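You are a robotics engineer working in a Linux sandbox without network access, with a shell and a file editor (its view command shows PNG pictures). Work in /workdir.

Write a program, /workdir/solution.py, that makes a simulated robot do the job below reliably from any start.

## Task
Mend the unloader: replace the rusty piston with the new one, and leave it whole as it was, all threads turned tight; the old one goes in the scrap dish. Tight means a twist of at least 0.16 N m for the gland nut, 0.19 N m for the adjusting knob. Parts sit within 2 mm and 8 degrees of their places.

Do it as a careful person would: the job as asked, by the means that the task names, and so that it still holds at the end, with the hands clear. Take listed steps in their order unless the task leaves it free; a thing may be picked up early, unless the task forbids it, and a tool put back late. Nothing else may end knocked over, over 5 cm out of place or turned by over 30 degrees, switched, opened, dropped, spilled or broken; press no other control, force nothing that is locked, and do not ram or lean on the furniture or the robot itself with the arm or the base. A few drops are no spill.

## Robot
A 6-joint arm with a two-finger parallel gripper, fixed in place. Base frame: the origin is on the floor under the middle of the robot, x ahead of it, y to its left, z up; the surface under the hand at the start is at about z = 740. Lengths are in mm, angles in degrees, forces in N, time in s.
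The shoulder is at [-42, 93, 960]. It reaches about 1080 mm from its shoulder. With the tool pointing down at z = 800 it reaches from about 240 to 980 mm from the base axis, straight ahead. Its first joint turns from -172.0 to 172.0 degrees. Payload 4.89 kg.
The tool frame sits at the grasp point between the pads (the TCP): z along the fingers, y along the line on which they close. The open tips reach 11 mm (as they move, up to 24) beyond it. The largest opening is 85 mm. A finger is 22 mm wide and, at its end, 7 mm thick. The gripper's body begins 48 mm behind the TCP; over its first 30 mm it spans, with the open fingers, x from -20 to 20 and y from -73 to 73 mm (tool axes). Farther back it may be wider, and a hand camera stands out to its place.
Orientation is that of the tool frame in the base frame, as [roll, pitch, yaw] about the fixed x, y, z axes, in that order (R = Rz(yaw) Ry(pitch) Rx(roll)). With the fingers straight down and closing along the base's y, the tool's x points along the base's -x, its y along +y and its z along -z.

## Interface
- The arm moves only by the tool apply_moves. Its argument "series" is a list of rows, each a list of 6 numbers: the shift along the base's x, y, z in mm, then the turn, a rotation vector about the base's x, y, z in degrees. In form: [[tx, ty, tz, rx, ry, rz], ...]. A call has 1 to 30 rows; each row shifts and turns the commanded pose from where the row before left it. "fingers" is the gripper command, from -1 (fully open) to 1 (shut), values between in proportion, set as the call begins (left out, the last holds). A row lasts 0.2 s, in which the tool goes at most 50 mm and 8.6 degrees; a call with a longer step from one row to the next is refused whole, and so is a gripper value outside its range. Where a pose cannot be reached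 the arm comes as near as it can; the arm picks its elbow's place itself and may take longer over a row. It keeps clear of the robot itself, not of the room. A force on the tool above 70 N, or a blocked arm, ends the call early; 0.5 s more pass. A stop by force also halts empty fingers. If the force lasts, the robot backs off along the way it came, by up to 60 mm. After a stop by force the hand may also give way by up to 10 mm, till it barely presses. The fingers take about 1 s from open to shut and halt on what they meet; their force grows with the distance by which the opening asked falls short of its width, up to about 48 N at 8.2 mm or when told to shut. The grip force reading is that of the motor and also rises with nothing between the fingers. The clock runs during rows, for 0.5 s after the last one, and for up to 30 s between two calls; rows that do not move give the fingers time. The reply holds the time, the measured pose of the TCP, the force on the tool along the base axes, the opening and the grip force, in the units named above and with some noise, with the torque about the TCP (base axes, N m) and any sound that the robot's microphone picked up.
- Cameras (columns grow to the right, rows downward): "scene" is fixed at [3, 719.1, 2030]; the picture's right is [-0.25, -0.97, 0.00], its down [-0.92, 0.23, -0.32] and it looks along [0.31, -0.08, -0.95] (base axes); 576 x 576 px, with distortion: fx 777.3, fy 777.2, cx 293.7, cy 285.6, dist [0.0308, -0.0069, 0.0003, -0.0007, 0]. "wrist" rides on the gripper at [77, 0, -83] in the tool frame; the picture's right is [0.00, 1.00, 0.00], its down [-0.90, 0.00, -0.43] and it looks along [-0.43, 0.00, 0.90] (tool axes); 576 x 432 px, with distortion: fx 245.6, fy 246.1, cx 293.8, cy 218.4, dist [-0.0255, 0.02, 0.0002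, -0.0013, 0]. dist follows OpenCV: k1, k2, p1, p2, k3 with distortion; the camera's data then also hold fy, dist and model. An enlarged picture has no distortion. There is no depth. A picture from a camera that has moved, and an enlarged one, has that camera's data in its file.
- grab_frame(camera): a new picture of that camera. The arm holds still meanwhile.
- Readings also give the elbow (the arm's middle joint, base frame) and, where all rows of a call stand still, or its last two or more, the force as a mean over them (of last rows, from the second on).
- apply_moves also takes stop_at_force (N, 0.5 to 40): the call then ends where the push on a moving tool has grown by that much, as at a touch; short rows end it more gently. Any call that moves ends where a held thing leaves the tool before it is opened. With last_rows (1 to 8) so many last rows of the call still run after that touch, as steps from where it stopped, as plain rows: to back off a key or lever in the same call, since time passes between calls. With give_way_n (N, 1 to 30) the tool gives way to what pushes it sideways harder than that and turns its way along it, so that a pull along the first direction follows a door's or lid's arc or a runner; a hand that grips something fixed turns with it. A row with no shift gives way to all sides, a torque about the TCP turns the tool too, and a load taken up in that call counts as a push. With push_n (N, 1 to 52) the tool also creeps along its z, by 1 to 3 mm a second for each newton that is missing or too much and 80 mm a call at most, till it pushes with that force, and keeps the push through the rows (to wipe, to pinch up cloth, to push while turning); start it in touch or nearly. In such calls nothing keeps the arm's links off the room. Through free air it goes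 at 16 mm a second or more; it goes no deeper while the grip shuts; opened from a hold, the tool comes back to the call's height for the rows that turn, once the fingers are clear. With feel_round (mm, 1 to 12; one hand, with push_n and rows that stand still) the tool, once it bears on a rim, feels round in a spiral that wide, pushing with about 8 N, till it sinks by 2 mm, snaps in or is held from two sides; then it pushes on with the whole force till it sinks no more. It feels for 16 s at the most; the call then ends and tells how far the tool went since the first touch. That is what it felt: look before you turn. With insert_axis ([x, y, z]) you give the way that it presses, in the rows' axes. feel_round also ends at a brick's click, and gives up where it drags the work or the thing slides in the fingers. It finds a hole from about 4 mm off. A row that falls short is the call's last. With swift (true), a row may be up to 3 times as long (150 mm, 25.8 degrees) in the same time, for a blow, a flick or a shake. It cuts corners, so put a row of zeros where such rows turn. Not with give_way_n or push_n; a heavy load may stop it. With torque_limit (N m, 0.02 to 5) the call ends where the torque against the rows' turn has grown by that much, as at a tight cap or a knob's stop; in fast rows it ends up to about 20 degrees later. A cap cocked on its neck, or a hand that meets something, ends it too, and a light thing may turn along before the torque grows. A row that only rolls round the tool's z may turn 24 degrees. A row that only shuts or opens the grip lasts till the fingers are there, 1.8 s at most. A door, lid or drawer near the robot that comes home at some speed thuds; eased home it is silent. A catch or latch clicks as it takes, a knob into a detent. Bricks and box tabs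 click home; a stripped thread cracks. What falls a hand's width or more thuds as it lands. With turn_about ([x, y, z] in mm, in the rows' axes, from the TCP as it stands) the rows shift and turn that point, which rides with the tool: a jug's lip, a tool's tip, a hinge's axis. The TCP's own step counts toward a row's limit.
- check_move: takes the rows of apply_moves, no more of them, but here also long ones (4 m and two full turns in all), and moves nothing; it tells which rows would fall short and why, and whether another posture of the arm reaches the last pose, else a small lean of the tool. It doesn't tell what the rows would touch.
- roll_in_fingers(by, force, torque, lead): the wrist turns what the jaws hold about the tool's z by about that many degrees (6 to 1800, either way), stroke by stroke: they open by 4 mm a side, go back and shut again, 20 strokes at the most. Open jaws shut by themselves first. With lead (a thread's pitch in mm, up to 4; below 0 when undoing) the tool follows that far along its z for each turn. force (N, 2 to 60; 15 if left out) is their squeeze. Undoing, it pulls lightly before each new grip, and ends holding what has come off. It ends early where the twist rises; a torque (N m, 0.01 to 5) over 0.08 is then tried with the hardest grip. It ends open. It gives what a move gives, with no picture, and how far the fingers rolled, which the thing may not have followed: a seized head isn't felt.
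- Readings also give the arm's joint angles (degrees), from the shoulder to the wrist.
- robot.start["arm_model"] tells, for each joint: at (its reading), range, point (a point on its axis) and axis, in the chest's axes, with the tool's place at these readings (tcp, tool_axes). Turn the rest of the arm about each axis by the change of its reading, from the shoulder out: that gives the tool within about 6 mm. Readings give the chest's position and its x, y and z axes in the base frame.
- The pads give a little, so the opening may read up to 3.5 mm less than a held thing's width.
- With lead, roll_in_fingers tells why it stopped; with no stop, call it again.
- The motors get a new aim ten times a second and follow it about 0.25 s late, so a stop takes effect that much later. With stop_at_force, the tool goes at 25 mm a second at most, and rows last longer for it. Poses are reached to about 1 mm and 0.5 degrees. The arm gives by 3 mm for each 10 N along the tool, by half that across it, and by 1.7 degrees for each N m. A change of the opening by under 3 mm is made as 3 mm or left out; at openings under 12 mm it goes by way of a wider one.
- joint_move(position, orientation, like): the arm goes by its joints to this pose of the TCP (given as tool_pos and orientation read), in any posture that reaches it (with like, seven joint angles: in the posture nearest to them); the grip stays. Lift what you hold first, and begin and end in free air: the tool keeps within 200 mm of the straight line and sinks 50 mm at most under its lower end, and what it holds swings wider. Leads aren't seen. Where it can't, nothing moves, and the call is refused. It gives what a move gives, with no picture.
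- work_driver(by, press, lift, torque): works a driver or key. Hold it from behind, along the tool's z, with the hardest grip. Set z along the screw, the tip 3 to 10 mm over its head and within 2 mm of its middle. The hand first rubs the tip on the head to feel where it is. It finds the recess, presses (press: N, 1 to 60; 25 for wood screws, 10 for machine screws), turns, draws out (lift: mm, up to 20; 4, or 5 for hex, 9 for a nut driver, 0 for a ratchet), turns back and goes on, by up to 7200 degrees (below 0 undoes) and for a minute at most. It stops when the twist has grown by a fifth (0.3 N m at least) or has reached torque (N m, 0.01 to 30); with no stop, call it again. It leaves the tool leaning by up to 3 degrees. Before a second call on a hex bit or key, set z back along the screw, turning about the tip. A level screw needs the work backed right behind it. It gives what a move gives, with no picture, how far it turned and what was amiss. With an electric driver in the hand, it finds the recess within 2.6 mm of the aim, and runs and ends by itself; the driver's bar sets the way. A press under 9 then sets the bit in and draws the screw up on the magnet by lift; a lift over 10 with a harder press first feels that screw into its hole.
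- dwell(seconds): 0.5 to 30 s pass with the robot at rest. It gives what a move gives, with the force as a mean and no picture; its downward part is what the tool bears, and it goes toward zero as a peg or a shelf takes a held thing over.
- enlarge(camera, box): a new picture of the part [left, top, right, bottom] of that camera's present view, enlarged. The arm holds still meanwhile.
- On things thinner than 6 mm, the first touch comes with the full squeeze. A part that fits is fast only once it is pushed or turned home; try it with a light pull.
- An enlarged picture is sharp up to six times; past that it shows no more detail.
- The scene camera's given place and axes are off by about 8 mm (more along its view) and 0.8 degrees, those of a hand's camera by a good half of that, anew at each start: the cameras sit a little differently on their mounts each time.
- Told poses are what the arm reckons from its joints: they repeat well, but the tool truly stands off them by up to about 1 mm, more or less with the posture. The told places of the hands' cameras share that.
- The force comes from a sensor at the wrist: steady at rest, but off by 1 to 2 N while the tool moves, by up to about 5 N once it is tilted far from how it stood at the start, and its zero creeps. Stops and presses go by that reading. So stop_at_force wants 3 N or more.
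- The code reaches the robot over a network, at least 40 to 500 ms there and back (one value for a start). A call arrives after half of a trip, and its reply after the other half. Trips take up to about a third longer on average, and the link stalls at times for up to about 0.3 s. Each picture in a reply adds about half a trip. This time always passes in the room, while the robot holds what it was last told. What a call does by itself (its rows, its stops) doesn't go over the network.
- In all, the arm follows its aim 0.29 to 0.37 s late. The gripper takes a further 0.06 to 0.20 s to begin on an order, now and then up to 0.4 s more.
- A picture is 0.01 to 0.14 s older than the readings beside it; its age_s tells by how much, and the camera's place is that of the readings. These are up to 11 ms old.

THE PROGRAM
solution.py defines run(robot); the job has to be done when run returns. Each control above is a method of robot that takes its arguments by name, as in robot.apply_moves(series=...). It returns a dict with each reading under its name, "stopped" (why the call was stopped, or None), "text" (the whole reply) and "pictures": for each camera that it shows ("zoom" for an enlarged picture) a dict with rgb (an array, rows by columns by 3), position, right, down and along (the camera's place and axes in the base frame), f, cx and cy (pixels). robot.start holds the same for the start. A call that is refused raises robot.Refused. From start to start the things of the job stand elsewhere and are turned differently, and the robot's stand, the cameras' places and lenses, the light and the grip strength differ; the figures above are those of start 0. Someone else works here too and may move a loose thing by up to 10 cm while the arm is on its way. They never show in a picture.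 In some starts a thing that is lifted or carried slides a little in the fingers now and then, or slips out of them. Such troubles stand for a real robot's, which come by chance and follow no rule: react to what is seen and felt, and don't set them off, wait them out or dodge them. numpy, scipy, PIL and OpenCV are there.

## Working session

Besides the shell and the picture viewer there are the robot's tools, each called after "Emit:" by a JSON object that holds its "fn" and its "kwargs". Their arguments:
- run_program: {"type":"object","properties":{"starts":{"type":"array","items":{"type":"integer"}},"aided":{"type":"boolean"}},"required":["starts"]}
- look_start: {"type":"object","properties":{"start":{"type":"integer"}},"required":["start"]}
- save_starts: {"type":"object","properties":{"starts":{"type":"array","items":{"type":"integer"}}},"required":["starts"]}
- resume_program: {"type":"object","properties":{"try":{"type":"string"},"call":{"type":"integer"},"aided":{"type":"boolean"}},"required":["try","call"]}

Start 0 reads:
time: 0.0
tool_pos: [306.6, 469.0, 1099.7]
orientation: [-180.0, 0.0, -179.9]
contact_force: [0.0, 0.0, 0.0]
torque: [0.0, 0.0, 0.0]
gripper_width: 85.1
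gripper_force: 0.0
joint angles: [47.6, 3.1, 0.0, 93.1, 96.2, 90.0, 47.5]
elbow: [69.9, 22.0, 1384.1]
chest position: [-0.2, -0.0, 960.0]
chest axes: [[1.0, 0.0004, 0.0], [-0.0004, 1.0, 0.0], [0.0, 0.0, 1.0]]
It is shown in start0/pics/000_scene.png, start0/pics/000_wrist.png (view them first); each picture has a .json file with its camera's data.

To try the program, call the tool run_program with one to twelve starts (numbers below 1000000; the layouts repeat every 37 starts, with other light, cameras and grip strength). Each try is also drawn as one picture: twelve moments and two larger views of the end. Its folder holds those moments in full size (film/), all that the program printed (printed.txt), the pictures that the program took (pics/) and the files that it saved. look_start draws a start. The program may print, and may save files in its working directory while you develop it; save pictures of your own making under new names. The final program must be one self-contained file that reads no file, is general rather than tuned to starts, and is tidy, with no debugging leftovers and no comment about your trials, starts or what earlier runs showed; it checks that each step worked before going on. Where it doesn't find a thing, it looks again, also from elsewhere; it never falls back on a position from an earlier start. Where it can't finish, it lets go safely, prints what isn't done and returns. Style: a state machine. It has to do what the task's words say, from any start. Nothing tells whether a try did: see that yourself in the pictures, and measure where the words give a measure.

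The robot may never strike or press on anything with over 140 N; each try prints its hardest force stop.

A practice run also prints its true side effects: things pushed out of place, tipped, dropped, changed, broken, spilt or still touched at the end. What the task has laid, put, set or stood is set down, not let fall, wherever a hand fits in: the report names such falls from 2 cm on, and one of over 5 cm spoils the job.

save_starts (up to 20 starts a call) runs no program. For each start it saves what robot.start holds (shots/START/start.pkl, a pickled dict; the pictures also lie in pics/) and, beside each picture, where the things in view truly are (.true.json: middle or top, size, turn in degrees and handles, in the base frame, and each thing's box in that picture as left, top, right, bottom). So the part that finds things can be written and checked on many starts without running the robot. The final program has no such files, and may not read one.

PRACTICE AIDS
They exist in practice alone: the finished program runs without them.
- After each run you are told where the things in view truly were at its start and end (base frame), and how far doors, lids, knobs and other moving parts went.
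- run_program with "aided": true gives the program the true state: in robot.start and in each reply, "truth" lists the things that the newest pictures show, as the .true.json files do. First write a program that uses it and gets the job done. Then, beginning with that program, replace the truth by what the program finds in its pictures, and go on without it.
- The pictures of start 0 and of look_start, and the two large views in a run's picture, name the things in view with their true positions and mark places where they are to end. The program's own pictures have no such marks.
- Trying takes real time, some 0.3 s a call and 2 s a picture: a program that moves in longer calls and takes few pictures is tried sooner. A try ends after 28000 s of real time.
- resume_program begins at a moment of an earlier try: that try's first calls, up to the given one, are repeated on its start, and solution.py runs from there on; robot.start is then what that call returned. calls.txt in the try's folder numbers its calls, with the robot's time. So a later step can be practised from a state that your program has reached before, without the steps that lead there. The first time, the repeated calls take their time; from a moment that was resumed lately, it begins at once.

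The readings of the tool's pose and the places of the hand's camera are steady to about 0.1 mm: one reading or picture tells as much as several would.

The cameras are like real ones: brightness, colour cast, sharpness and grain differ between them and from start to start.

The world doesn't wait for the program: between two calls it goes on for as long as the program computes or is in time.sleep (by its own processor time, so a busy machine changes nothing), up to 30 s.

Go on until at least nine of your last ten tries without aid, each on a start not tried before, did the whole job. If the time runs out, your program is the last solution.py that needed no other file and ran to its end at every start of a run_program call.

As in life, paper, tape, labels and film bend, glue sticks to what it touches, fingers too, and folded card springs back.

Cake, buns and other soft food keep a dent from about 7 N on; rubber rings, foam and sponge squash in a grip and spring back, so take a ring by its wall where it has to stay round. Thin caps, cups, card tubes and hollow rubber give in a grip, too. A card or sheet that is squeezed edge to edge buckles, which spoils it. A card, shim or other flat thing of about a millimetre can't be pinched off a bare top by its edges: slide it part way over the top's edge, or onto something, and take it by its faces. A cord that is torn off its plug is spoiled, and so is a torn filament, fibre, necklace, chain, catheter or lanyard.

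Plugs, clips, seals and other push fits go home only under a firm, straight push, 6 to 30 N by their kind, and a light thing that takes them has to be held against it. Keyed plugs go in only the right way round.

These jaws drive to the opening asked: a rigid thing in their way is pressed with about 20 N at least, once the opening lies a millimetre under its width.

```bash
cd /workdir; ls -laR . | head -50; cat start0/pics/*.json; nproc; python3 -V; python3 -c "import cv2, scipy, numpy; print(cv2.__version__, scipy.__version__, numpy.__version__)"
```

```text
.:
total 16
drwxr-xr-x  4 agent agent 4096 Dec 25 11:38 .
drwxr-xr-x 22 root  root  4096 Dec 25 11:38 ..
drwxr-xr-x  2 agent agent 4096 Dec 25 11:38 pics
drwxr-xr-x  3 agent agent 4096 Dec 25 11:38 start0

./pics:
total 8
drwxr-xr-x 2 agent agent 4096 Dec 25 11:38 .
drwxr-xr-x 4 agent agent 4096 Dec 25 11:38 ..

./start0:
total 12
drwxr-xr-x 3 agent agent 4096 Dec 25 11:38 .
drwxr-xr-x 4 agent agent 4096 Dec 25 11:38 ..
drwxr-xr-x 2 agent agent 4096 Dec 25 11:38 pics

./start0/pics:
total 812
drwxr-xr-x 2 agent agent   4096 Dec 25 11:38 .
drwxr-xr-x 3 agent agent   4096 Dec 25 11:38 ..
-rw-r--r-- 1 agent agent    274 Jan  1  1970 000_scene.json
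-rw-r--r-- 1 agent agent 479437 Jan  1  1970 000_scene.png
-rw-r--r-- 1 agent agent    271 Jan  1  1970 000_wrist.json
-rw-r--r-- 1 agent agent 330773 Jan  1  1970 000_wrist.png
{"position": [3.0, 719.1, 2030.0], "right": [-0.2459, -0.9693, 0.0], "down": [-0.9178, 0.2328, -0.3216], "along": [0.3117, -0.0791, -0.9469], "f": 777.3, "cx": 293.7, "cy": 285.6, "fy": 777.2, "dist": [0.0308, -0.0069, 0.0003, -0.0007, 0], "model": "radial", "age_s": 0.127}{"position": [229.5, 469.0, 1183.9], "right": [-0.0037, 1.0, -0.0006], "down": [0.9024, 0.0036, 0.4309], "along": [0.4309, 0.0011, -0.9024], "f": 245.6, "cx": 293.8, "cy": 218.4, "fy": 246.1, "dist": [-0.0255, 0.02, 0.0002, -0.0013, 0], "model": "radial", "age_s": 0.131}2
Python 3.13.15
4.12.0 1.16.1 2.3.5
```

View /workdir/start0/pics/000_scene.png

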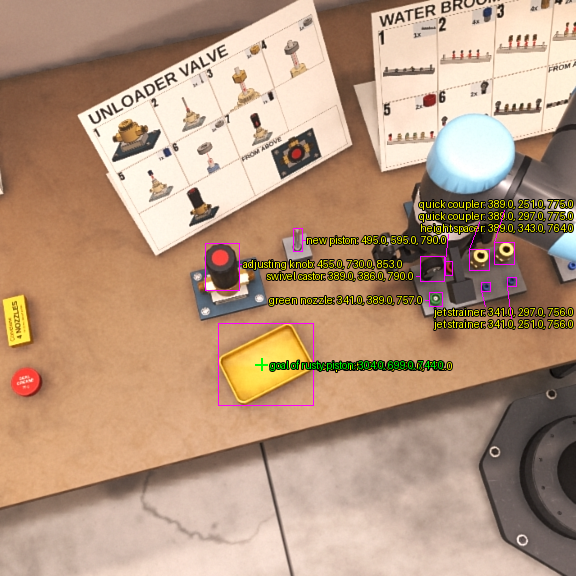

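View /workdir/start0/pics/000_wrist.png

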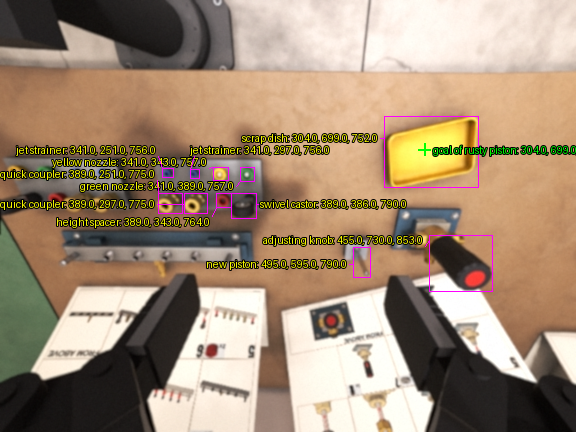

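Emit:
{"fn": "save_starts", "kwargs": {"starts": [0,1,2,3,4,5,6,7,8,9,10,11,12,13,14,15,16,17,18,19]}}

```text
shots/0: start.pkl, pics/000_scene.true.json, pics/000_wrist.true.json
shots/1: start.pkl, pics/000_scene.true.json, pics/000_wrist.true.json
shots/2: start.pkl, pics/000_scene.true.json, pics/000_wrist.true.json
shots/3: start.pkl, pics/000_scene.true.json, pics/000_wrist.true.json
shots/4: start.pkl, pics/000_scene.true.json, pics/000_wrist.true.json
shots/5: start.pkl, pics/000_scene.true.json, pics/000_wrist.true.json
shots/6: start.pkl, pics/000_scene.true.json, pics/000_wrist.true.json
shots/7: start.pkl, pics/000_scene.true.json, pics/000_wrist.true.json
shots/8: start.pkl, pics/000_scene.true.json, pics/000_wrist.true.json
shots/9: start.pkl, pics/000_scene.true.json, pics/000_wrist.true.json
shots/10: start.pkl, pics/000_scene.true.json, pics/000_wrist.true.json
shots/11: start.pkl, pics/000_scene.true.json, pics/000_wrist.true.json
shots/12: start.pkl, pics/000_scene.true.json, pics/000_wrist.true.json
shots/13: start.pkl, pics/000_scene.true.json, pics/000_wrist.true.json
shots/14: start.pkl, pics/000_scene.true.json, pics/000_wrist.true.json
shots/15: start.pkl, pics/000_scene.true.json, pics/000_wrist.true.json
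shots/16: start.pkl, pics/000_scene.true.json, pics/000_wrist.true.json
shots/17: start.pkl, pics/000_scene.true.json, pics/000_wrist.true.json
shots/18: start.pkl, pics/000_scene.true.json, pics/000_wrist.true.json
shots/19: start.pkl, pics/000_scene.true.json, pics/000_wrist.true.json
```

```bash
cd /workdir; ls -R shots | head -30; cat shots/0/pics/*true.json; python3 -c "
import pickle
d=pickle.load(open('shots/0/start.pkl','rb'))
for k,v in d.items():
    if k=='pictures':
        for c,p in v.items(): print(c,{a:(b if a!='rgb' else b.shape) for a,b in p.items()})
    else: print(k,v)
"
```

```text
shots:
0
1
10
11
12
13
14
15
16
17
18
19
2
3
4
5
6
7
8
9

shots/0:
pics
start.pkl

shots/0/pics:
000_scene.json
000_scene.png
000_scene.true.json
{"time_s": 0.0, "things": [{"name": "new piston", "centre": [495.0, 595.0, 790.0], "size": [15.0, 15.0, 95.0], "yaw": -90.0, "tilt": 0, "foot_top_z": [743.0, 838.0], "box": [293, 228, 302, 251]}, {"name": "adjusting knob", "centre": [455.0, 730.0, 853.0], "size": [51.0, 51.0, 86.0], "yaw": -90.0, "tilt": 0, "foot_top_z": [810.0, 896.0], "box": [205, 243, 239, 290]}, {"name": "scrap", "top": [304.0, 699.0, 744.0], "size": [134.0, 84.0], "yaw": 103.0}, {"name": "swivel castor", "centre": [389.0, 386.0, 790.0], "size": [38.0, 25.0, 67.0], "yaw": -90.0, "tilt": 0, "foot_top_z": [757.0, 824.0], "box": [420, 256, 444, 281]}, {"name": "green nozzle", "centre": [341.0, 389.0, 757.0], "size": [21.0, 21.0, 26.0], "yaw": -90.0, "tilt": 0, "foot_top_z": [744.0, 770.0], "box": [429, 292, 442, 306]}, {"name": "yellow nozzle", "centre": [341.0, 343.0, 757.0], "size": [21.0, 21.0, 26.0], "yaw": -90.0, "tilt": 0, "foot_top_z": [744.0, 770.0]}, {"name": "height spacer", "centre": [389.0, 343.0, 764.0], "size": [22.0, 22.0, 14.0], "yaw": -90.0,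 "tilt": 0, "foot_top_z": [757.0, 771.0], "box": [445, 261, 452, 275]}, {"name": "quick coupler", "centre": [389.0, 297.0, 775.0], "size": [26.0, 28.0, 36.0], "yaw": -90.0, "tilt": 0, "foot_top_z": [757.0, 793.0], "box": [469, 249, 489, 270]}, {"name": "jet strainer", "centre": [341.0, 297.0, 756.0], "size": [13.0, 13.0, 20.0], "yaw": -90.0, "tilt": 0, "foot_top_z": [746.0, 766.0], "box": [481, 282, 490, 291]}, {"name": "quick coupler", "centre": [389.0, 251.0, 775.0], "size": [26.0, 28.0, 36.0], "yaw": -90.0, "tilt": 0, "foot_top_z": [757.0, 793.0], "box": [494, 242, 514, 264]}, {"name": "jet strainer", "centre": [341.0, 251.0, 756.0], "size": [13.0, 13.0, 20.0], "yaw": -90.0, "tilt": 0, "foot_top_z": [746.0, 766.0], "box": [507, 277, 516, 286]}, {"name": "scrap dish", "centre": [304.0, 699.0, 752.0], "size": [140.0, 90.0, 25.0], "yaw": 103.0, "tilt": 0, "foot_top_z": [740.0, 765.0], "box": [218, 323, 313, 405]}]}{"time_s": 0.0, "things": [{"name": "new piston", "centre": [495.0, 595.0, 790.0], "size": [15.0, 15.0, 95.0], "yaw": -90.0, "tilt": 0, "foot_top_z": [743.0, 838.0], "box": [353, 247, 370, 277]}, {"name": "adjusting knob", "centre": [455.0, 730.0, 853.0], "size": [51.0, 51.0, 86.0], "yaw": -90.0, "tilt": 0, "foot_top_z": [810.0, 896.0], "box": [429, 235, 492, 291]}, {"name": "scrap", "top": [304.0, 699.0, 744.0], "size": [134.0, 84.0], "yaw": 103.0}, {"name": "swivel castor", "centre": [389.0, 386.0, 790.0], "size": [38.0, 25.0, 67.0], "yaw": -90.0, "tilt": 0, "foot_top_z": [757.0, 824.0], "box": [231, 193, 256, 218]}, {"name": "green nozzle", "centre": [341.0, 389.0, 757.0], "size": [21.0, 21.0, 26.0], "yaw": -90.0, "tilt": 0, "foot_top_z": [744.0, 770.0], "box": [240, 167, 254, 181]}, {"name": "yellow nozzle", "centre": [341.0, 343.0, 757.0], "size": [21.0, 21.0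, 26.0], "yaw": -90.0, "tilt": 0, "foot_top_z": [744.0, 770.0], "box": [213, 167, 228, 180]}, {"name": "height spacer", "centre": [389.0, 343.0, 764.0], "size": [22.0, 22.0, 14.0], "yaw": -90.0, "tilt": 0, "foot_top_z": [757.0, 771.0], "box": [216, 193, 231, 207]}, {"name": "quick coupler", "centre": [389.0, 297.0, 775.0], "size": [26.0, 28.0, 36.0], "yaw": -90.0, "tilt": 0, "foot_top_z": [757.0, 793.0], "box": [184, 193, 207, 213]}, {"name": "jet strainer", "centre": [341.0, 297.0, 756.0], "size": [13.0, 13.0, 20.0], "yaw": -90.0, "tilt": 0, "foot_top_z": [746.0, 766.0], "box": [190, 169, 199, 178]}, {"name": "quick coupler", "centre": [389.0, 251.0, 775.0], "size": [26.0, 28.0, 36.0], "yaw": -90.0, "tilt": 0, "foot_top_z": [757.0, 793.0], "box": [158, 193, 182, 213]}, {"name": "jet strainer", "centre": [341.0, 251.0, 756.0], "size": [13.0, 13.0, 20.0], "yaw": -90.0, "tilt": 0, "foot_top_z": [746.0, 766.0], "box": [162, 168, 173, 177]}, {"name": "scrap dish", "centre": [304.0, 699.0, 752.0], "size": [140.0, 90.0, 25.0], "yaw": 103.0, "tilt": 0, "foot_top_z": [740.0, 765.0], "box": [384, 116, 478, 187]}]}stopped None
text time: 0.0
tool_pos: [306.6, 469.0, 1099.7]
orientation: [-180.0, 0.0, -179.9]
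contact_force: [0.0, 0.0, 0.0]
torque: [0.0, 0.0, 0.0]
gripper_width: 85.1
gripper_force: 0.0
joint angles: [47.6, 3.1, 0.0, 93.1, 96.2, 90.0, 47.5]
elbow: [69.9, 22.0, 1384.1]
chest position: [-0.2, -0.0, 960.0]
chest axes: [[1.0, 0.0004, 0.0], [-0.0004, 1.0, 0.0], [0.0, 0.0, 1.0]]
time 0.0
tool_pos [306.6, 469.0, 1099.7]
orientation [-180.0, 0.0, -179.9]
contact_force [0.0, 0.0, 0.0]
torque [0.0, 0.0, 0.0]
gripper_width 85.1
gripper_force 0.0
joint angles [47.6, 3.1, 0.0, 93.1, 96.2, 90.0, 47.5]
elbow [69.9, 22.0, 1384.1]
chest position [-0.2, -0.0, 960.0]
chest axes [[1.0, 0.0004, 0.0], [-0.0004, 1.0, 0.0], [0.0, 0.0, 1.0]]
scene {'position': array([   3. ,  719.1, 2030. ]), 'right': array([-0.2459, -0.9693,  0.    ]), 'down': array([-0.9178,  0.2328, -0.3216]), 'along': array([ 0.3117, -0.0791, -0.9469]), 'f': 777.3, 'cx': 293.7, 'cy': 285.6, 'fy': 777.2, 'dist': array([ 0.0308, -0.0069,  0.0003, -0.0007,  0.    ]), 'model': 'radial', 'age_s': 0.127, 'rgb': (576, 576, 3)}
wrist {'position': array([ 229.5,  469. , 1183.9]), 'right': array([-3.7e-03,  1.0e+00, -6.0e-04]), 'down': array([0.9024, 0.0036, 0.4309]), 'along': array([ 0.4309,  0.0011, -0.9024]), 'f': 245.6, 'cx': 293.8, 'cy': 218.4, 'fy': 246.1, 'dist': array([-0.0255,  0.02  ,  0.0002, -0.0013,  0.    ]), 'model': 'radial', 'age_s': 0.131, 'rgb': (432, 576, 3)}
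arm_model {'at': [47.59, 3.13, 0.0, 93.07, 96.17, 90.0, 47.5], 'range': [[-170.0, 170.0], [-95.0, 112.0], [0.0, 0.0], [2.0, 164.0], [-66.0, 273.0], [-170.0, 170.0], [-175.0, 175.0]], 'point': [[60.0, 0.0, 0.0], [-41.9, 93.1, 0.0], [-41.9, 93.1, 0.0], [70.5, 21.9, 424.4], [333.3, 309.6, 382.0], [239.6, 395.3, 382.0], [307.0, 469.1, 282.0]], 'axis': [[0.0, 0.0, 1.0], [-0.7383, 0.6744, 0.0], [0.0, 0.0, 0.0], [-0.7383, 0.6744, 0.0], [0.7383, -0.6744, 0.0], [-0.6744, -0.7383, 0.0005], [-0.0003, -0.0004, -1.0]], 'slides': [False, False, False, False, False, False, False], 'tcp': [306.9, 469.0, 139.9], 'tool_axes': [[-1.0, -0.0015, 0.0003], [-0.0015, 1.0, -0.0004], [-0.0003, -0.0004, -1.0]]}
```

```bash
cd /workdir; python3 -c "
import pickle, json, numpy as np, cv2
ims=[]
for s in range(20):
    d=pickle.load(open(f'shots/{s}/start.pkl','rb'))
    t=json.load(open(f'shots/{s}/pics/000_scene.true.json'))
    print(s,d['tool_pos'],d['orientation'],d['pictures']['scene']['position'], d['chest position'])
    for th in t['things']:
        if th['name'] in ('new piston','adjusting knob','scrap dish') : print('    ',th['name'],th['centre'],th['size'],th['yaw'])
    print('    ',[th['name'] for th in t['things']])
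    ims.append(d['pictures']['scene']['rgb'])
for k in range(0,20,6):
    g=ims[k:k+6]
    while len(g)<6: g.append(np.zeros_like(g[0]))
    cv2.imwrite(f'/tmp/m{k}.png',np.vstack([np.hstack(g[:3]),np.hstack(g[3:])])[:,:,::-1])
"
```

```text
0 [306.6, 469.0, 1099.7] [-180.0, 0.0, -179.9] [   3.   719.1 2030. ] [-0.2, -0.0, 960.0]
     new piston [495.0, 595.0, 790.0] [15.0, 15.0, 95.0] -90.0
     adjusting knob [455.0, 730.0, 853.0] [51.0, 51.0, 86.0] -90.0
     scrap dish [304.0, 699.0, 752.0] [140.0, 90.0, 25.0] 103.0
     ['new piston', 'adjusting knob', 'scrap', 'swivel castor', 'green nozzle', 'yellow nozzle', 'height spacer', 'quick coupler', 'jet strainer', 'quick coupler', 'jet strainer', 'scrap dish']
1 [423.0, 242.3, 1111.1] [180.0, 0.0, 180.0] [ 208.8  524.1 1701.9] [0.1, 0.0, 960.2]
     new piston [495.0, 545.0, 790.0] [15.0, 15.0, 95.0] -90.0
     adjusting knob [455.0, 680.0, 853.0] [51.0, 51.0, 86.0] -90.0
     scrap dish [412.0, 498.0, 752.0] [140.0, 90.0, 25.0] 101.0
     ['new piston', 'adjusting knob', 'scrap', 'swivel castor', 'quick coupler', 'quick coupler', 'height spacer', 'jet strainer', 'yellow nozzle', 'jet strainer', 'spray bar', 'green nozzle', 'broom leaflet', 'scrap dish']
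2 [391.3, 412.6, 1086.7] [180.0, 0.0, 180.0] [ 233.   953.3 1696.3] [-0.0, -0.1, 960.2]
     new piston [495.0, 595.0, 790.0] [15.0, 15.0, 95.0] -90.0
     adjusting knob [455.0, 730.0, 853.0] [51.0, 51.0, 86.0] -90.0
     scrap dish [474.0, 496.0, 752.0] [140.0, 90.0, 25.0] -149.0
     ['new piston', 'adjusting knob', 'scrap', 'swivel castor', 'height spacer', 'quick coupler', 'green nozzle', 'yellow nozzle', 'quick coupler', 'jet strainer', 'scrap dish', 'jet strainer', 'spray bar']
3 [362.4, -246.0, 1096.5] [179.8, -0.1, 180.0] [ 564.9 -214.3 1714.1] [-0.0, 0.0, 959.8]
     new piston [545.0, -545.0, 790.0] [15.0, 15.0, 95.0] 180.0
     adjusting knob [680.0, -505.0, 853.0] [51.0, 51.0, 86.0] 180.0
     scrap dish [480.0, -403.0, 752.0] [140.0, 90.0, 25.0] 175.0
     ['new piston', 'adjusting knob', 'scrap', 'swivel castor', 'green nozzle', 'yellow nozzle', 'jet strainer', 'quick coupler', 'height spacer', 'scrap dish', 'jet strainer', 'quick coupler']
4 [622.4, 46.3, 1034.6] [-180.0, 0.0, -180.0] [ 391.7 -191.  2125.4] [0.3, -0.1, 960.0]
     new piston [595.0, -595.0, 790.0] [15.0, 15.0, 95.0] 180.0
     adjusting knob [730.0, -555.0, 853.0] [51.0, 51.0, 86.0] 180.0
     ['new piston', 'adjusting knob', 'scrap']
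5 [257.4, -378.5, 1053.1] [179.9, 0.2, 179.5] [ 727.6 -241.7 1694.3] [0.1, -0.1, 960.0]
     new piston [495.0, -595.0, 790.0] [15.0, 15.0, 95.0] 180.0
     adjusting knob [630.0, -555.0, 853.0] [51.0, 51.0, 86.0] 180.0
     scrap dish [442.0, -467.0, 752.0] [140.0, 90.0, 25.0] -142.0
     ['new piston', 'adjusting knob', 'scrap', 'swivel castor', 'yellow nozzle', 'green nozzle', 'quick coupler', 'jet strainer', 'height spacer', 'quick coupler', 'jet strainer', 'scrap dish', 'spray bar']
6 [250.0, -479.9, 1070.1] [180.0, 0.0, -180.0] [ 527.9 -228.8 1716.5] [-0.1, 0.2, 960.2]
     new piston [495.0, -545.0, 790.0] [15.0, 15.0, 95.0] 180.0
     adjusting knob [630.0, -505.0, 853.0] [51.0, 51.0, 86.0] 180.0
     scrap dish [495.0, -397.0, 752.0] [140.0, 90.0, 25.0] -180.0
     ['new piston', 'adjusting knob', 'scrap', 'swivel castor', 'quick coupler', 'height spacer', 'quick coupler', 'yellow nozzle', 'green nozzle', 'jet strainer', 'jet strainer', 'spray bar', 'broom leaflet', 'scrap dish']
7 [428.7, 242.1, 1075.3] [180.0, 0.1, -179.9] [5.0000e-01 9.0820e+02 2.0919e+03] [-0.1, 0.1, 960.1]
     new piston [495.0, 645.0, 790.0] [15.0, 15.0, 95.0] -90.0
     adjusting knob [455.0, 780.0, 853.0] [51.0, 51.0, 86.0] -90.0
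     ['new piston', 'adjusting knob', 'scrap', 'quick coupler', 'quick coupler', 'spray bar', 'jet strainer', 'swivel castor', 'jet strainer', 'height spacer', 'yellow nozzle', 'broom leaflet', 'green nozzle']
8 [559.4, -35.9, 1125.2] [180.0, 0.0, 179.9] [ 774.   -35.1 1750.3] [0.1, -0.1, 960.1]
     new piston [595.0, -545.0, 790.0] [15.0, 15.0, 95.0] 180.0
     adjusting knob [730.0, -505.0, 853.0] [51.0, 51.0, 86.0] 180.0
     ['new piston', 'adjusting knob', 'scrap']
9 [501.5, -221.8, 1125.0] [-179.9, 0.0, -179.9] [  85.7  421.2 1518.9] [-0.0, 0.0, 960.1]
     new piston [672.0, 170.0, 790.0] [15.0, 15.0, 95.0] -45.0
     adjusting knob [548.0, 237.0, 853.0] [51.0, 51.0, 86.0] -45.0
     ['new piston', 'adjusting knob', 'scrap', 'green nozzle', 'swivel castor', 'yellow nozzle']
10 [201.2, -477.6, 1022.7] [180.0, 0.0, -180.0] [ 584.4 -137.1 1774.3] [0.2, -0.2, 960.0]
     new piston [595.0, -545.0, 790.0] [15.0, 15.0, 95.0] 180.0
     adjusting knob [730.0, -505.0, 853.0] [51.0, 51.0, 86.0] 180.0
     ['new piston', 'adjusting knob', 'scrap', 'quick coupler', 'quick coupler', 'spray bar', 'jet strainer', 'jet strainer', 'swivel castor', 'height spacer', 'yellow nozzle', 'green nozzle', 'broom leaflet']
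11 [521.3, 207.0, 1041.5] [-180.0, 0.1, -180.0] [  65.8  479.9 2106.5] [-0.0, 0.0, 959.8]
     new piston [495.0, 645.0, 790.0] [15.0, 15.0, 95.0] -90.0
     adjusting knob [455.0, 780.0, 853.0] [51.0, 51.0, 86.0] -90.0
     ['new piston', 'adjusting knob', 'scrap', 'spray bar', 'broom leaflet', 'quick coupler', 'quick coupler', 'jet strainer', 'height spacer', 'swivel castor', 'jet strainer', 'yellow nozzle', 'green nozzle']
12 [572.1, 50.5, 1050.2] [180.0, 0.0, 180.0] [ 534.  -202.7 1801.6] [-0.0, -0.1, 960.1]
     new piston [545.0, -545.0, 790.0] [15.0, 15.0, 95.0] 180.0
     adjusting knob [680.0, -505.0, 853.0] [51.0, 51.0, 86.0] 180.0
     ['new piston', 'adjusting knob', 'scrap']
13 [116.8, -602.8, 1078.4] [-180.0, 0.0, 180.0] [1208.1  -35.1 1441.2] [0.0, 0.1, 960.0]
     new piston [545.0, -545.0, 790.0] [15.0, 15.0, 95.0] 180.0
     adjusting knob [680.0, -505.0, 853.0] [51.0, 51.0, 86.0] 180.0
     ['new piston', 'adjusting knob', 'scrap', 'broom leaflet', 'spray bar', 'quick coupler', 'quick coupler', 'jet strainer', 'swivel castor', 'height spacer', 'jet strainer', 'yellow nozzle', 'green nozzle']
14 [93.3, -439.0, 1081.6] [179.9, 0.0, 180.0] [ 687.9 -187.4 1849.5] [-0.0, -0.0, 960.1]
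     new piston [595.0, -545.0, 790.0] [15.0, 15.0, 95.0] 180.0
     adjusting knob [730.0, -505.0, 853.0] [51.0, 51.0, 86.0] 180.0
     ['new piston', 'adjusting knob', 'scrap', 'quick coupler', 'spray bar', 'jet strainer', 'quick coupler', 'jet strainer', 'height spacer', 'yellow nozzle', 'swivel castor', 'broom leaflet', 'green nozzle']
15 [451.3, -314.4, 1109.9] [180.0, 0.0, -180.0] [ 951.3 -265.5 1698.4] [-0.2, 0.2, 959.9]
     new piston [595.0, -595.0, 790.0] [15.0, 15.0, 95.0] 180.0
     adjusting knob [730.0, -555.0, 853.0] [51.0, 51.0, 86.0] 180.0
     scrap dish [639.0, -388.0, 752.0] [140.0, 90.0, 25.0] 149.0
     ['new piston', 'adjusting knob', 'scrap', 'swivel castor', 'green nozzle', 'yellow nozzle', 'height spacer', 'jet strainer', 'quick coupler', 'scrap dish', 'jet strainer', 'quick coupler']
16 [408.4, 462.2, 1021.7] [180.0, 0.0, -180.0] [ -22.   932.2 2020.2] [0.0, -0.1, 960.0]
     new piston [495.0, 595.0, 790.0] [15.0, 15.0, 95.0] -90.0
     adjusting knob [455.0, 730.0, 853.0] [51.0, 51.0, 86.0] -90.0
     scrap dish [312.0, 702.0, 752.0] [140.0, 90.0, 25.0] 84.0
     ['new piston', 'adjusting knob', 'scrap', 'swivel castor', 'green nozzle', 'height spacer', 'yellow nozzle', 'quick coupler', 'jet strainer', 'quick coupler', 'jet strainer', 'scrap dish', 'spray bar', 'broom leaflet']
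17 [447.4, -107.4, 1023.4] [-180.0, 0.0, -180.0] [ 581.7 -219.6 1720.8] [0.1, -0.1, 960.1]
     new piston [545.0, -545.0, 790.0] [15.0, 15.0, 95.0] 180.0
     adjusting knob [680.0, -505.0, 853.0] [51.0, 51.0, 86.0] 180.0
     scrap dish [494.0, -442.0, 752.0] [140.0, 90.0, 25.0] 36.0
     ['new piston', 'adjusting knob', 'scrap', 'green nozzle', 'yellow nozzle', 'swivel castor', 'scrap dish', 'jet strainer', 'height spacer']
18 [-23.0, 539.3, 1077.0] [-180.0, 0.2, 180.0] [ 143.9  461.  1757.7] [-0.0, 0.1, 960.1]
     new piston [495.0, 545.0, 790.0] [15.0, 15.0, 95.0] -90.0
     adjusting knob [455.0, 680.0, 853.0] [51.0, 51.0, 86.0] -90.0
     ['new piston', 'adjusting knob', 'scrap']
19 [294.5, 427.2, 1090.5] [-179.9, 0.0, -179.9] [ 138.8  681.6 1692.4] [0.1, -0.3, 959.9]
     new piston [495.0, 595.0, 790.0] [15.0, 15.0, 95.0] -90.0
     adjusting knob [455.0, 730.0, 853.0] [51.0, 51.0, 86.0] -90.0
     scrap dish [447.0, 513.0, 752.0] [140.0, 90.0, 25.0] -176.0
     ['new piston', 'adjusting knob', 'scrap', 'swivel castor', 'green nozzle', 'yellow nozzle', 'height spacer', 'quick coupler', 'jet strainer', 'quick coupler', 'jet strainer', 'scrap dish']
```

View /tmp/m0.png

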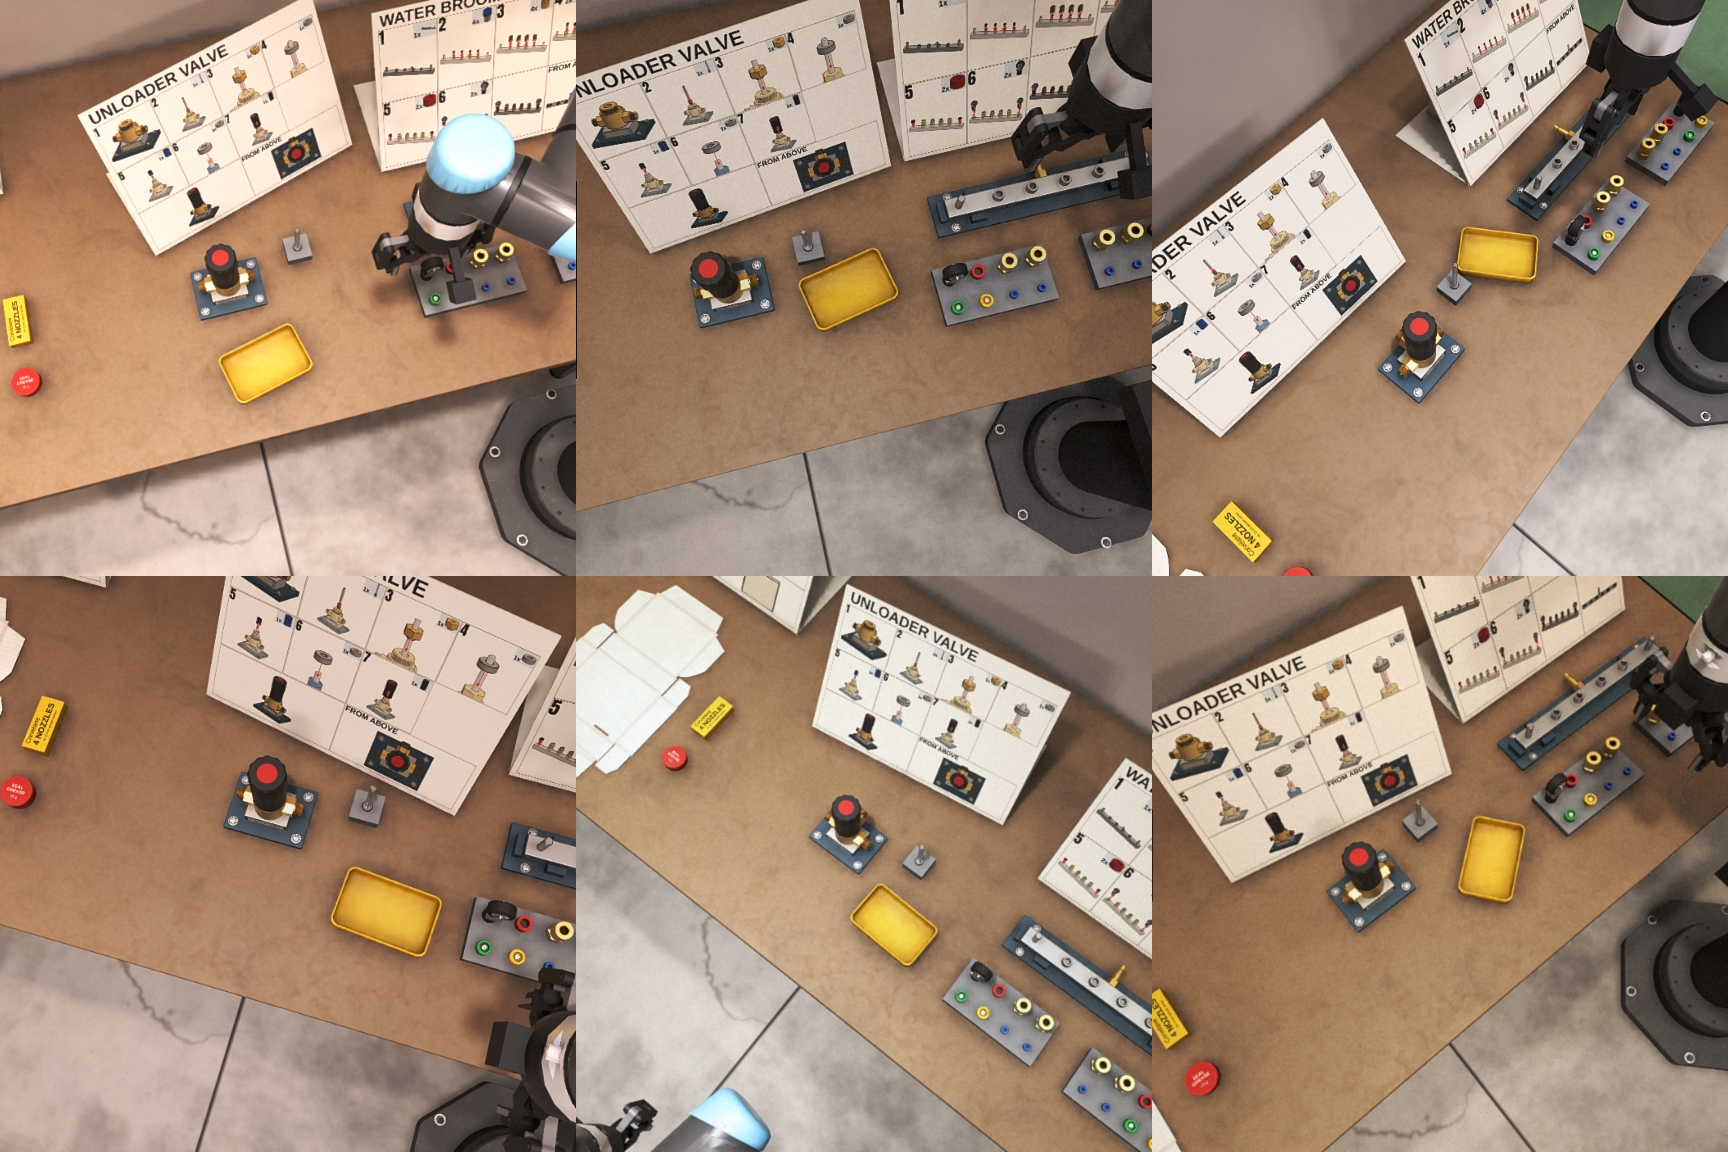

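View /tmp/m6.png

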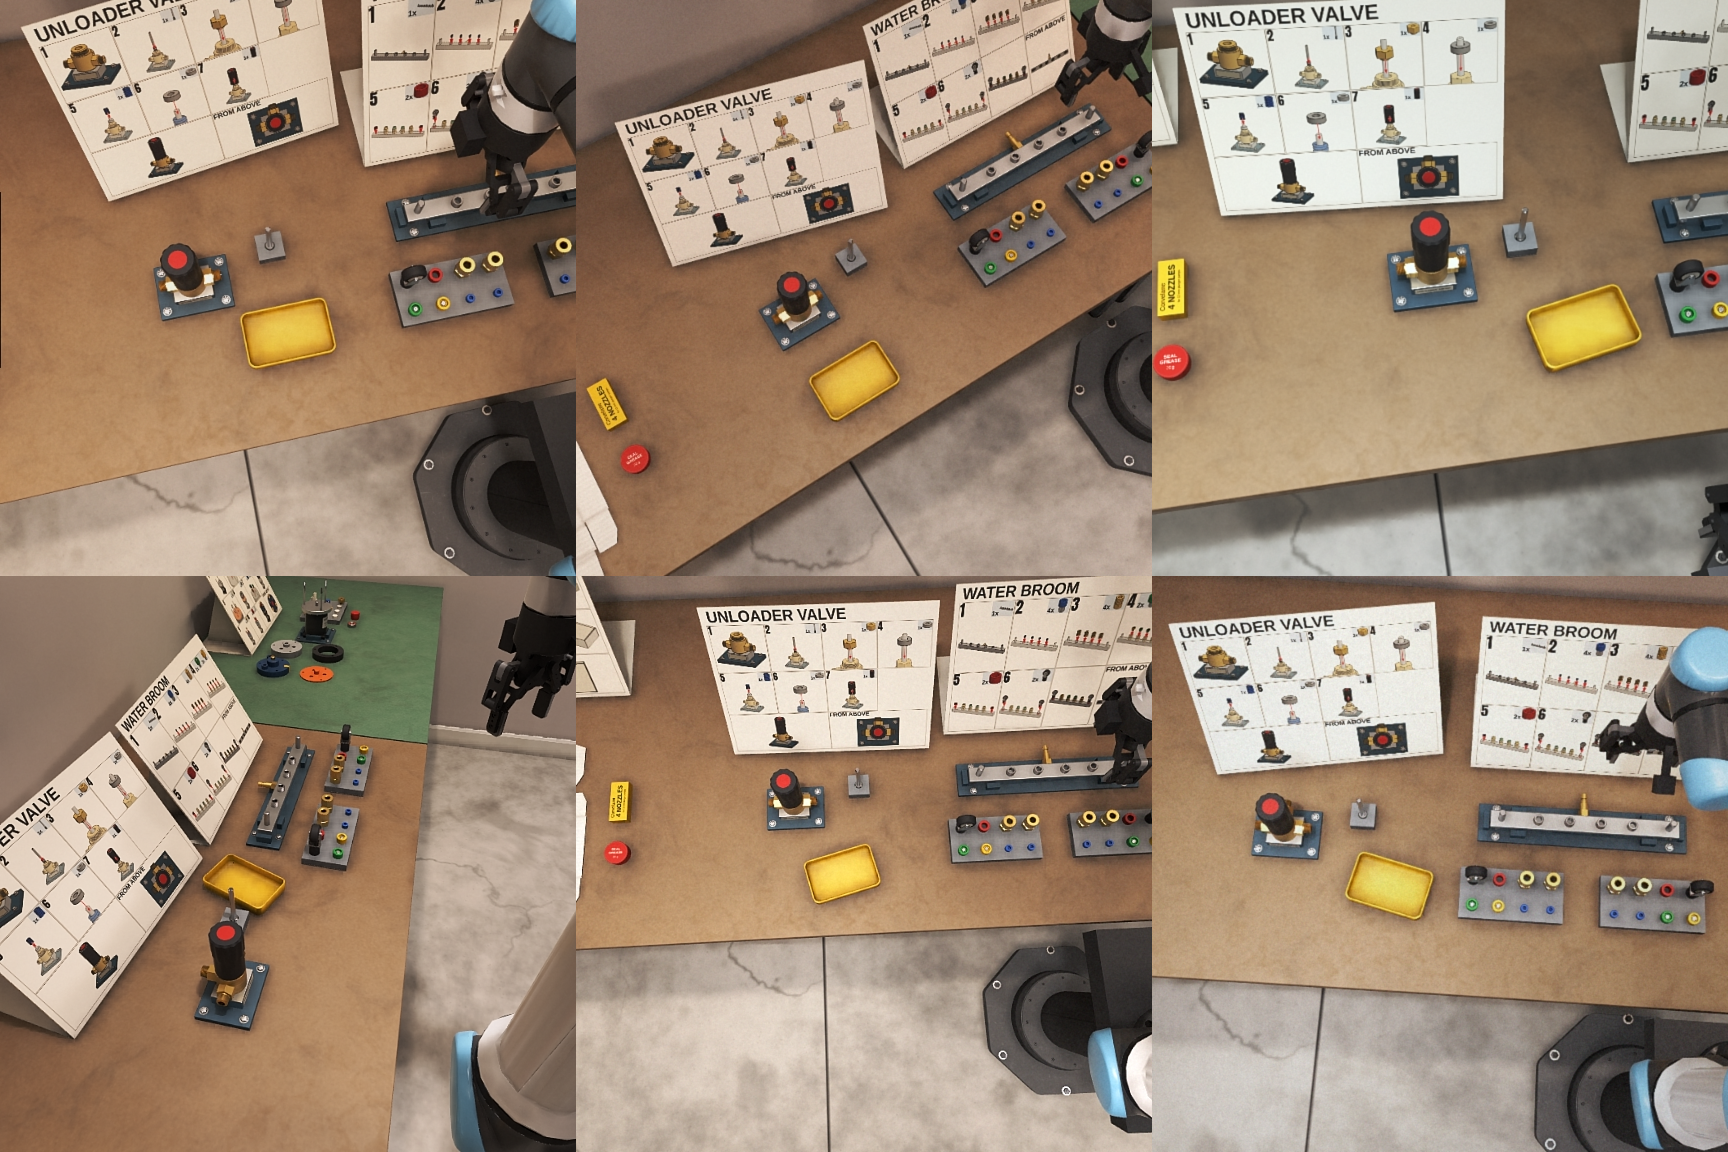

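```bash
cd /workdir; cat > solution.py <<'EOF'
import numpy as np
def run(robot):
    print([m for m in dir(robot) if not m.startswith('_')])
    boxes=[[30,20,120,110],[115,20,205,110],[195,10,285,100],[270,5,360,95],[40,90,130,180],[120,85,210,175],[195,75,285,165],[95,135,185,225],[230,130,320,220],[220,200,340,320],[330,190,410,270]]
    for b in boxes:
        r=robot.enlarge(camera='scene',box=b)
        print(r['text'])
        print({k:(v if k!='rgb' else v.shape) for k,v in r['pictures']['zoom'].items()})
EOF
```

```text
(no output)
```

Emit:
{"fn": "run_program", "kwargs": {"starts": [8], "aided": true}}

```text
start 8: the program ran to its end; ended at 3 s after 11 calls; force stops 0; side effects: none; picture: runs/002_start8/film.png
truly, at the start (base frame, mm): new piston middle [595.0, -545.0, 790.0], turned 180.0 degrees; adjusting knob middle [730.0, -505.0, 853.0], turned 180.0 degrees; scrap top [534.0, -396.0, 744.0], turned -169.0 degrees
truly, at the end (base frame, mm): new piston middle [595.0, -545.0, 790.0], turned 180.0 degrees; adjusting knob middle [730.0, -505.0, 853.0], turned 180.0 degrees; scrap top [534.0, -396.0, 744.0], turned -169.0 degrees
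6, 'cx': 630.9, 'cy': 1762.5, 'age_s': 0.108, 'rgb': (576, 576, 3)}
6.41 times; it has an f, cx and cy of its own
{'position': array([ 774. ,  -35.1, 1750.3]), 'right': array([-0.9912,  0.1326,  0.    ]), 'down': array([ 0.1209,  0.9036, -0.4109]), 'along': array([-0.0545, -0.4073, -0.9117]), 'f': 4984.6, 'cx': 151.3, 'cy': 1794.5, 'age_s': 0.097, 'rgb': (576, 576, 3)}
6.41 times; it has an f, cx and cy of its own
{'position': array([ 774. ,  -35.1, 1750.3]), 'right': array([-0.9912,  0.1326,  0.    ]), 'down': array([ 0.1209,  0.9036, -0.4109]), 'along': array([-0.0545, -0.4073, -0.9117]), 'f': 4984.6, 'cx': 1620.5, 'cy': 1250.5, 'age_s': 0.119, 'rgb': (576, 576, 3)}
6.41 times; it has an f, cx and cy of its own
{'position': array([ 774. ,  -35.1, 1750.3]), 'right': array([-0.9912,  0.1326,  0.    ]), 'down': array([ 0.1209,  0.9036, -0.4109]), 'along': array([-0.0545, -0.4073, -0.9117]), 'f': 4984.6, 'cx': 1111.0, 'cy': 1283.4, 'age_s': 0.114, 'rgb': (576, 576, 3)}
6.41 times; it has an f, cx and cy of its own
{'position': array([ 774. ,  -35.1, 1750.3]), 'right': array([-0.9912,  0.1326,  0.    ]), 'down': array([ 0.1209,  0.9036, -0.4109]), 'along': array([-0.0545, -0.4073, -0.9117]), 'f': 4980.1, 'cx': 631.4, 'cy': 1347.2, 'age_s': 0.113, 'rgb': (576, 576, 3)}
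6.41 times; it has an f, cx and cy of its own
{'position': array([ 774. ,  -35.1, 1750.3]), 'right': array([-0.9912,  0.1326,  0.    ]), 'down': array([ 0.1209,  0.9036, -0.4109]), 'along': array([-0.0545, -0.4073, -0.9117]), 'f': 4980.1, 'cx': 1270.2, 'cy': 963.4, 'age_s': 0.112, 'rgb': (576, 576, 3)}
6.40 times; it has an f, cx and cy of its own
{'position': array([ 774. ,  -35.1, 1750.3]), 'right': array([-0.9912,  0.1326,  0.    ]), 'down': array([ 0.1209,  0.9036, -0.4109]), 'along': array([-0.0545, -0.4073, -0.9117]), 'f': 4975.5, 'cx': 407.4, 'cy': 995.2, 'age_s': 0.101, 'rgb': (576, 576, 3)}
4.80 times; it has an f, cx and cy of its own
{'position': array([ 774. ,  -35.1, 1750.3]), 'right': array([-0.9912,  0.1326,  0.    ]), 'down': array([ 0.1209,  0.9036, -0.4109]), 'along': array([-0.0545, -0.4073, -0.9117]), 'f': 3731.6, 'cx': 353.7, 'cy': 410.7, 'age_s': 0.123, 'rgb': (576, 576, 3)}
7.21 times; it has an f, cx and cy of its own
{'position': array([ 774. ,  -35.1, 1750.3]), 'right': array([-0.9912,  0.1326,  0.    ]), 'down': array([ 0.1209,  0.9036, -0.4109]), 'along': array([-0.0545, -0.4073, -0.9117]), 'f': 5601.3, 'cx': -261.6, 'cy': 688.4, 'age_s': 0.111, 'rgb': (576, 576, 3)}
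```

```bash
cd /workdir; ls -R runs/002_start8; head -5 runs/002_start8/printed.txt; cat runs/002_start8/calls.txt; cat > /tmp/mont.py <<'EOF'
import sys, cv2, numpy as np
out=sys.argv[1]; cols=int(sys.argv[2]); fs=sys.argv[3:]
ims=[cv2.imread(f) for f in fs]
H=max(i.shape[0] for i in ims); W=max(i.shape[1] for i in ims)
rows=(len(ims)+cols-1)//cols
M=np.zeros((rows*H,cols*W,3),np.uint8)
for k,(i,f) in enumerate(zip(ims,fs)):
    r,c=divmod(k,cols); M[r*H:r*H+i.shape[0],c*W:c*W+i.shape[1]]=i
    cv2.putText(M,f.split('/')[-1][:-4],(c*W+3,r*H+14),0,0.5,(0,255,0),1)
cv2.imwrite(out,M)
EOF
python3 /tmp/mont.py /tmp/a.png 3 $(ls runs/002_start8/pics/*zoom*.png | head -6);python3 /tmp/mont.py /tmp/b.png 3 $(ls runs/002_start8/pics/*zoom*.png | tail -5)
```

```text
runs/002_start8:
calls.txt
film
film.png
pics
printed.txt
solution.py

runs/002_start8/film:
00_0s.png
01_0s.png
02_0s.png
03_0s.png
04_0s.png
05_0s.png
06_3s.png
07_3s.png
08_3s.png
09_3s.png
10_3s.png
11_3s.png

runs/002_start8/pics:
000_scene.json
000_scene.png
000_wrist.json
000_wrist.png
001_zoom.json
001_zoom.png
002_zoom.json
002_zoom.png
003_zoom.json
003_zoom.png
004_zoom.json
004_zoom.png
005_zoom.json
005_zoom.png
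006_zoom.json
006_zoom.png
007_zoom.json
007_zoom.png
008_zoom.json
008_zoom.png
009_zoom.json
009_zoom.png
010_zoom.json
010_zoom.png
011_zoom.json
011_zoom.png
['Refused', 'start']
6.43 times; it has an f, cx and cy of its own
{'position': array([ 774. ,  -35.1, 1750.3]), 'right': array([-0.9912,  0.1326,  0.    ]), 'down': array([ 0.1209,  0.9036, -0.4109]), 'along': array([-0.0545, -0.4073, -0.9117]), 'f': 4998.2, 'cx': 1686.1, 'cy': 1699.5, 'age_s': 0.104, 'rgb': (576, 576, 3)}
6.42 times; it has an f, cx and cy of its own
{'position': array([ 774. ,  -35.1, 1750.3]), 'right': array([-0.9912,  0.1326,  0.    ]), 'down': array([ 0.1209,  0.9036, -0.4109]), 'along': array([-0.0545, -0.4073, -0.9117]), 'f': 4989.1, 'cx': 1142.5, 'cy': 1699.0, 'age_s': 0.119, 'rgb': (576, 576, 3)}
1 0.1 s enlarge
2 0.5 s enlarge
3 0.8 s enlarge
4 1.1 s enlarge
5 1.4 s enlarge
6 1.7 s enlarge
7 2.0 s enlarge
8 2.3 s enlarge
9 2.6 s enlarge
10 2.9 s enlarge
11 3.1 s enlarge
```

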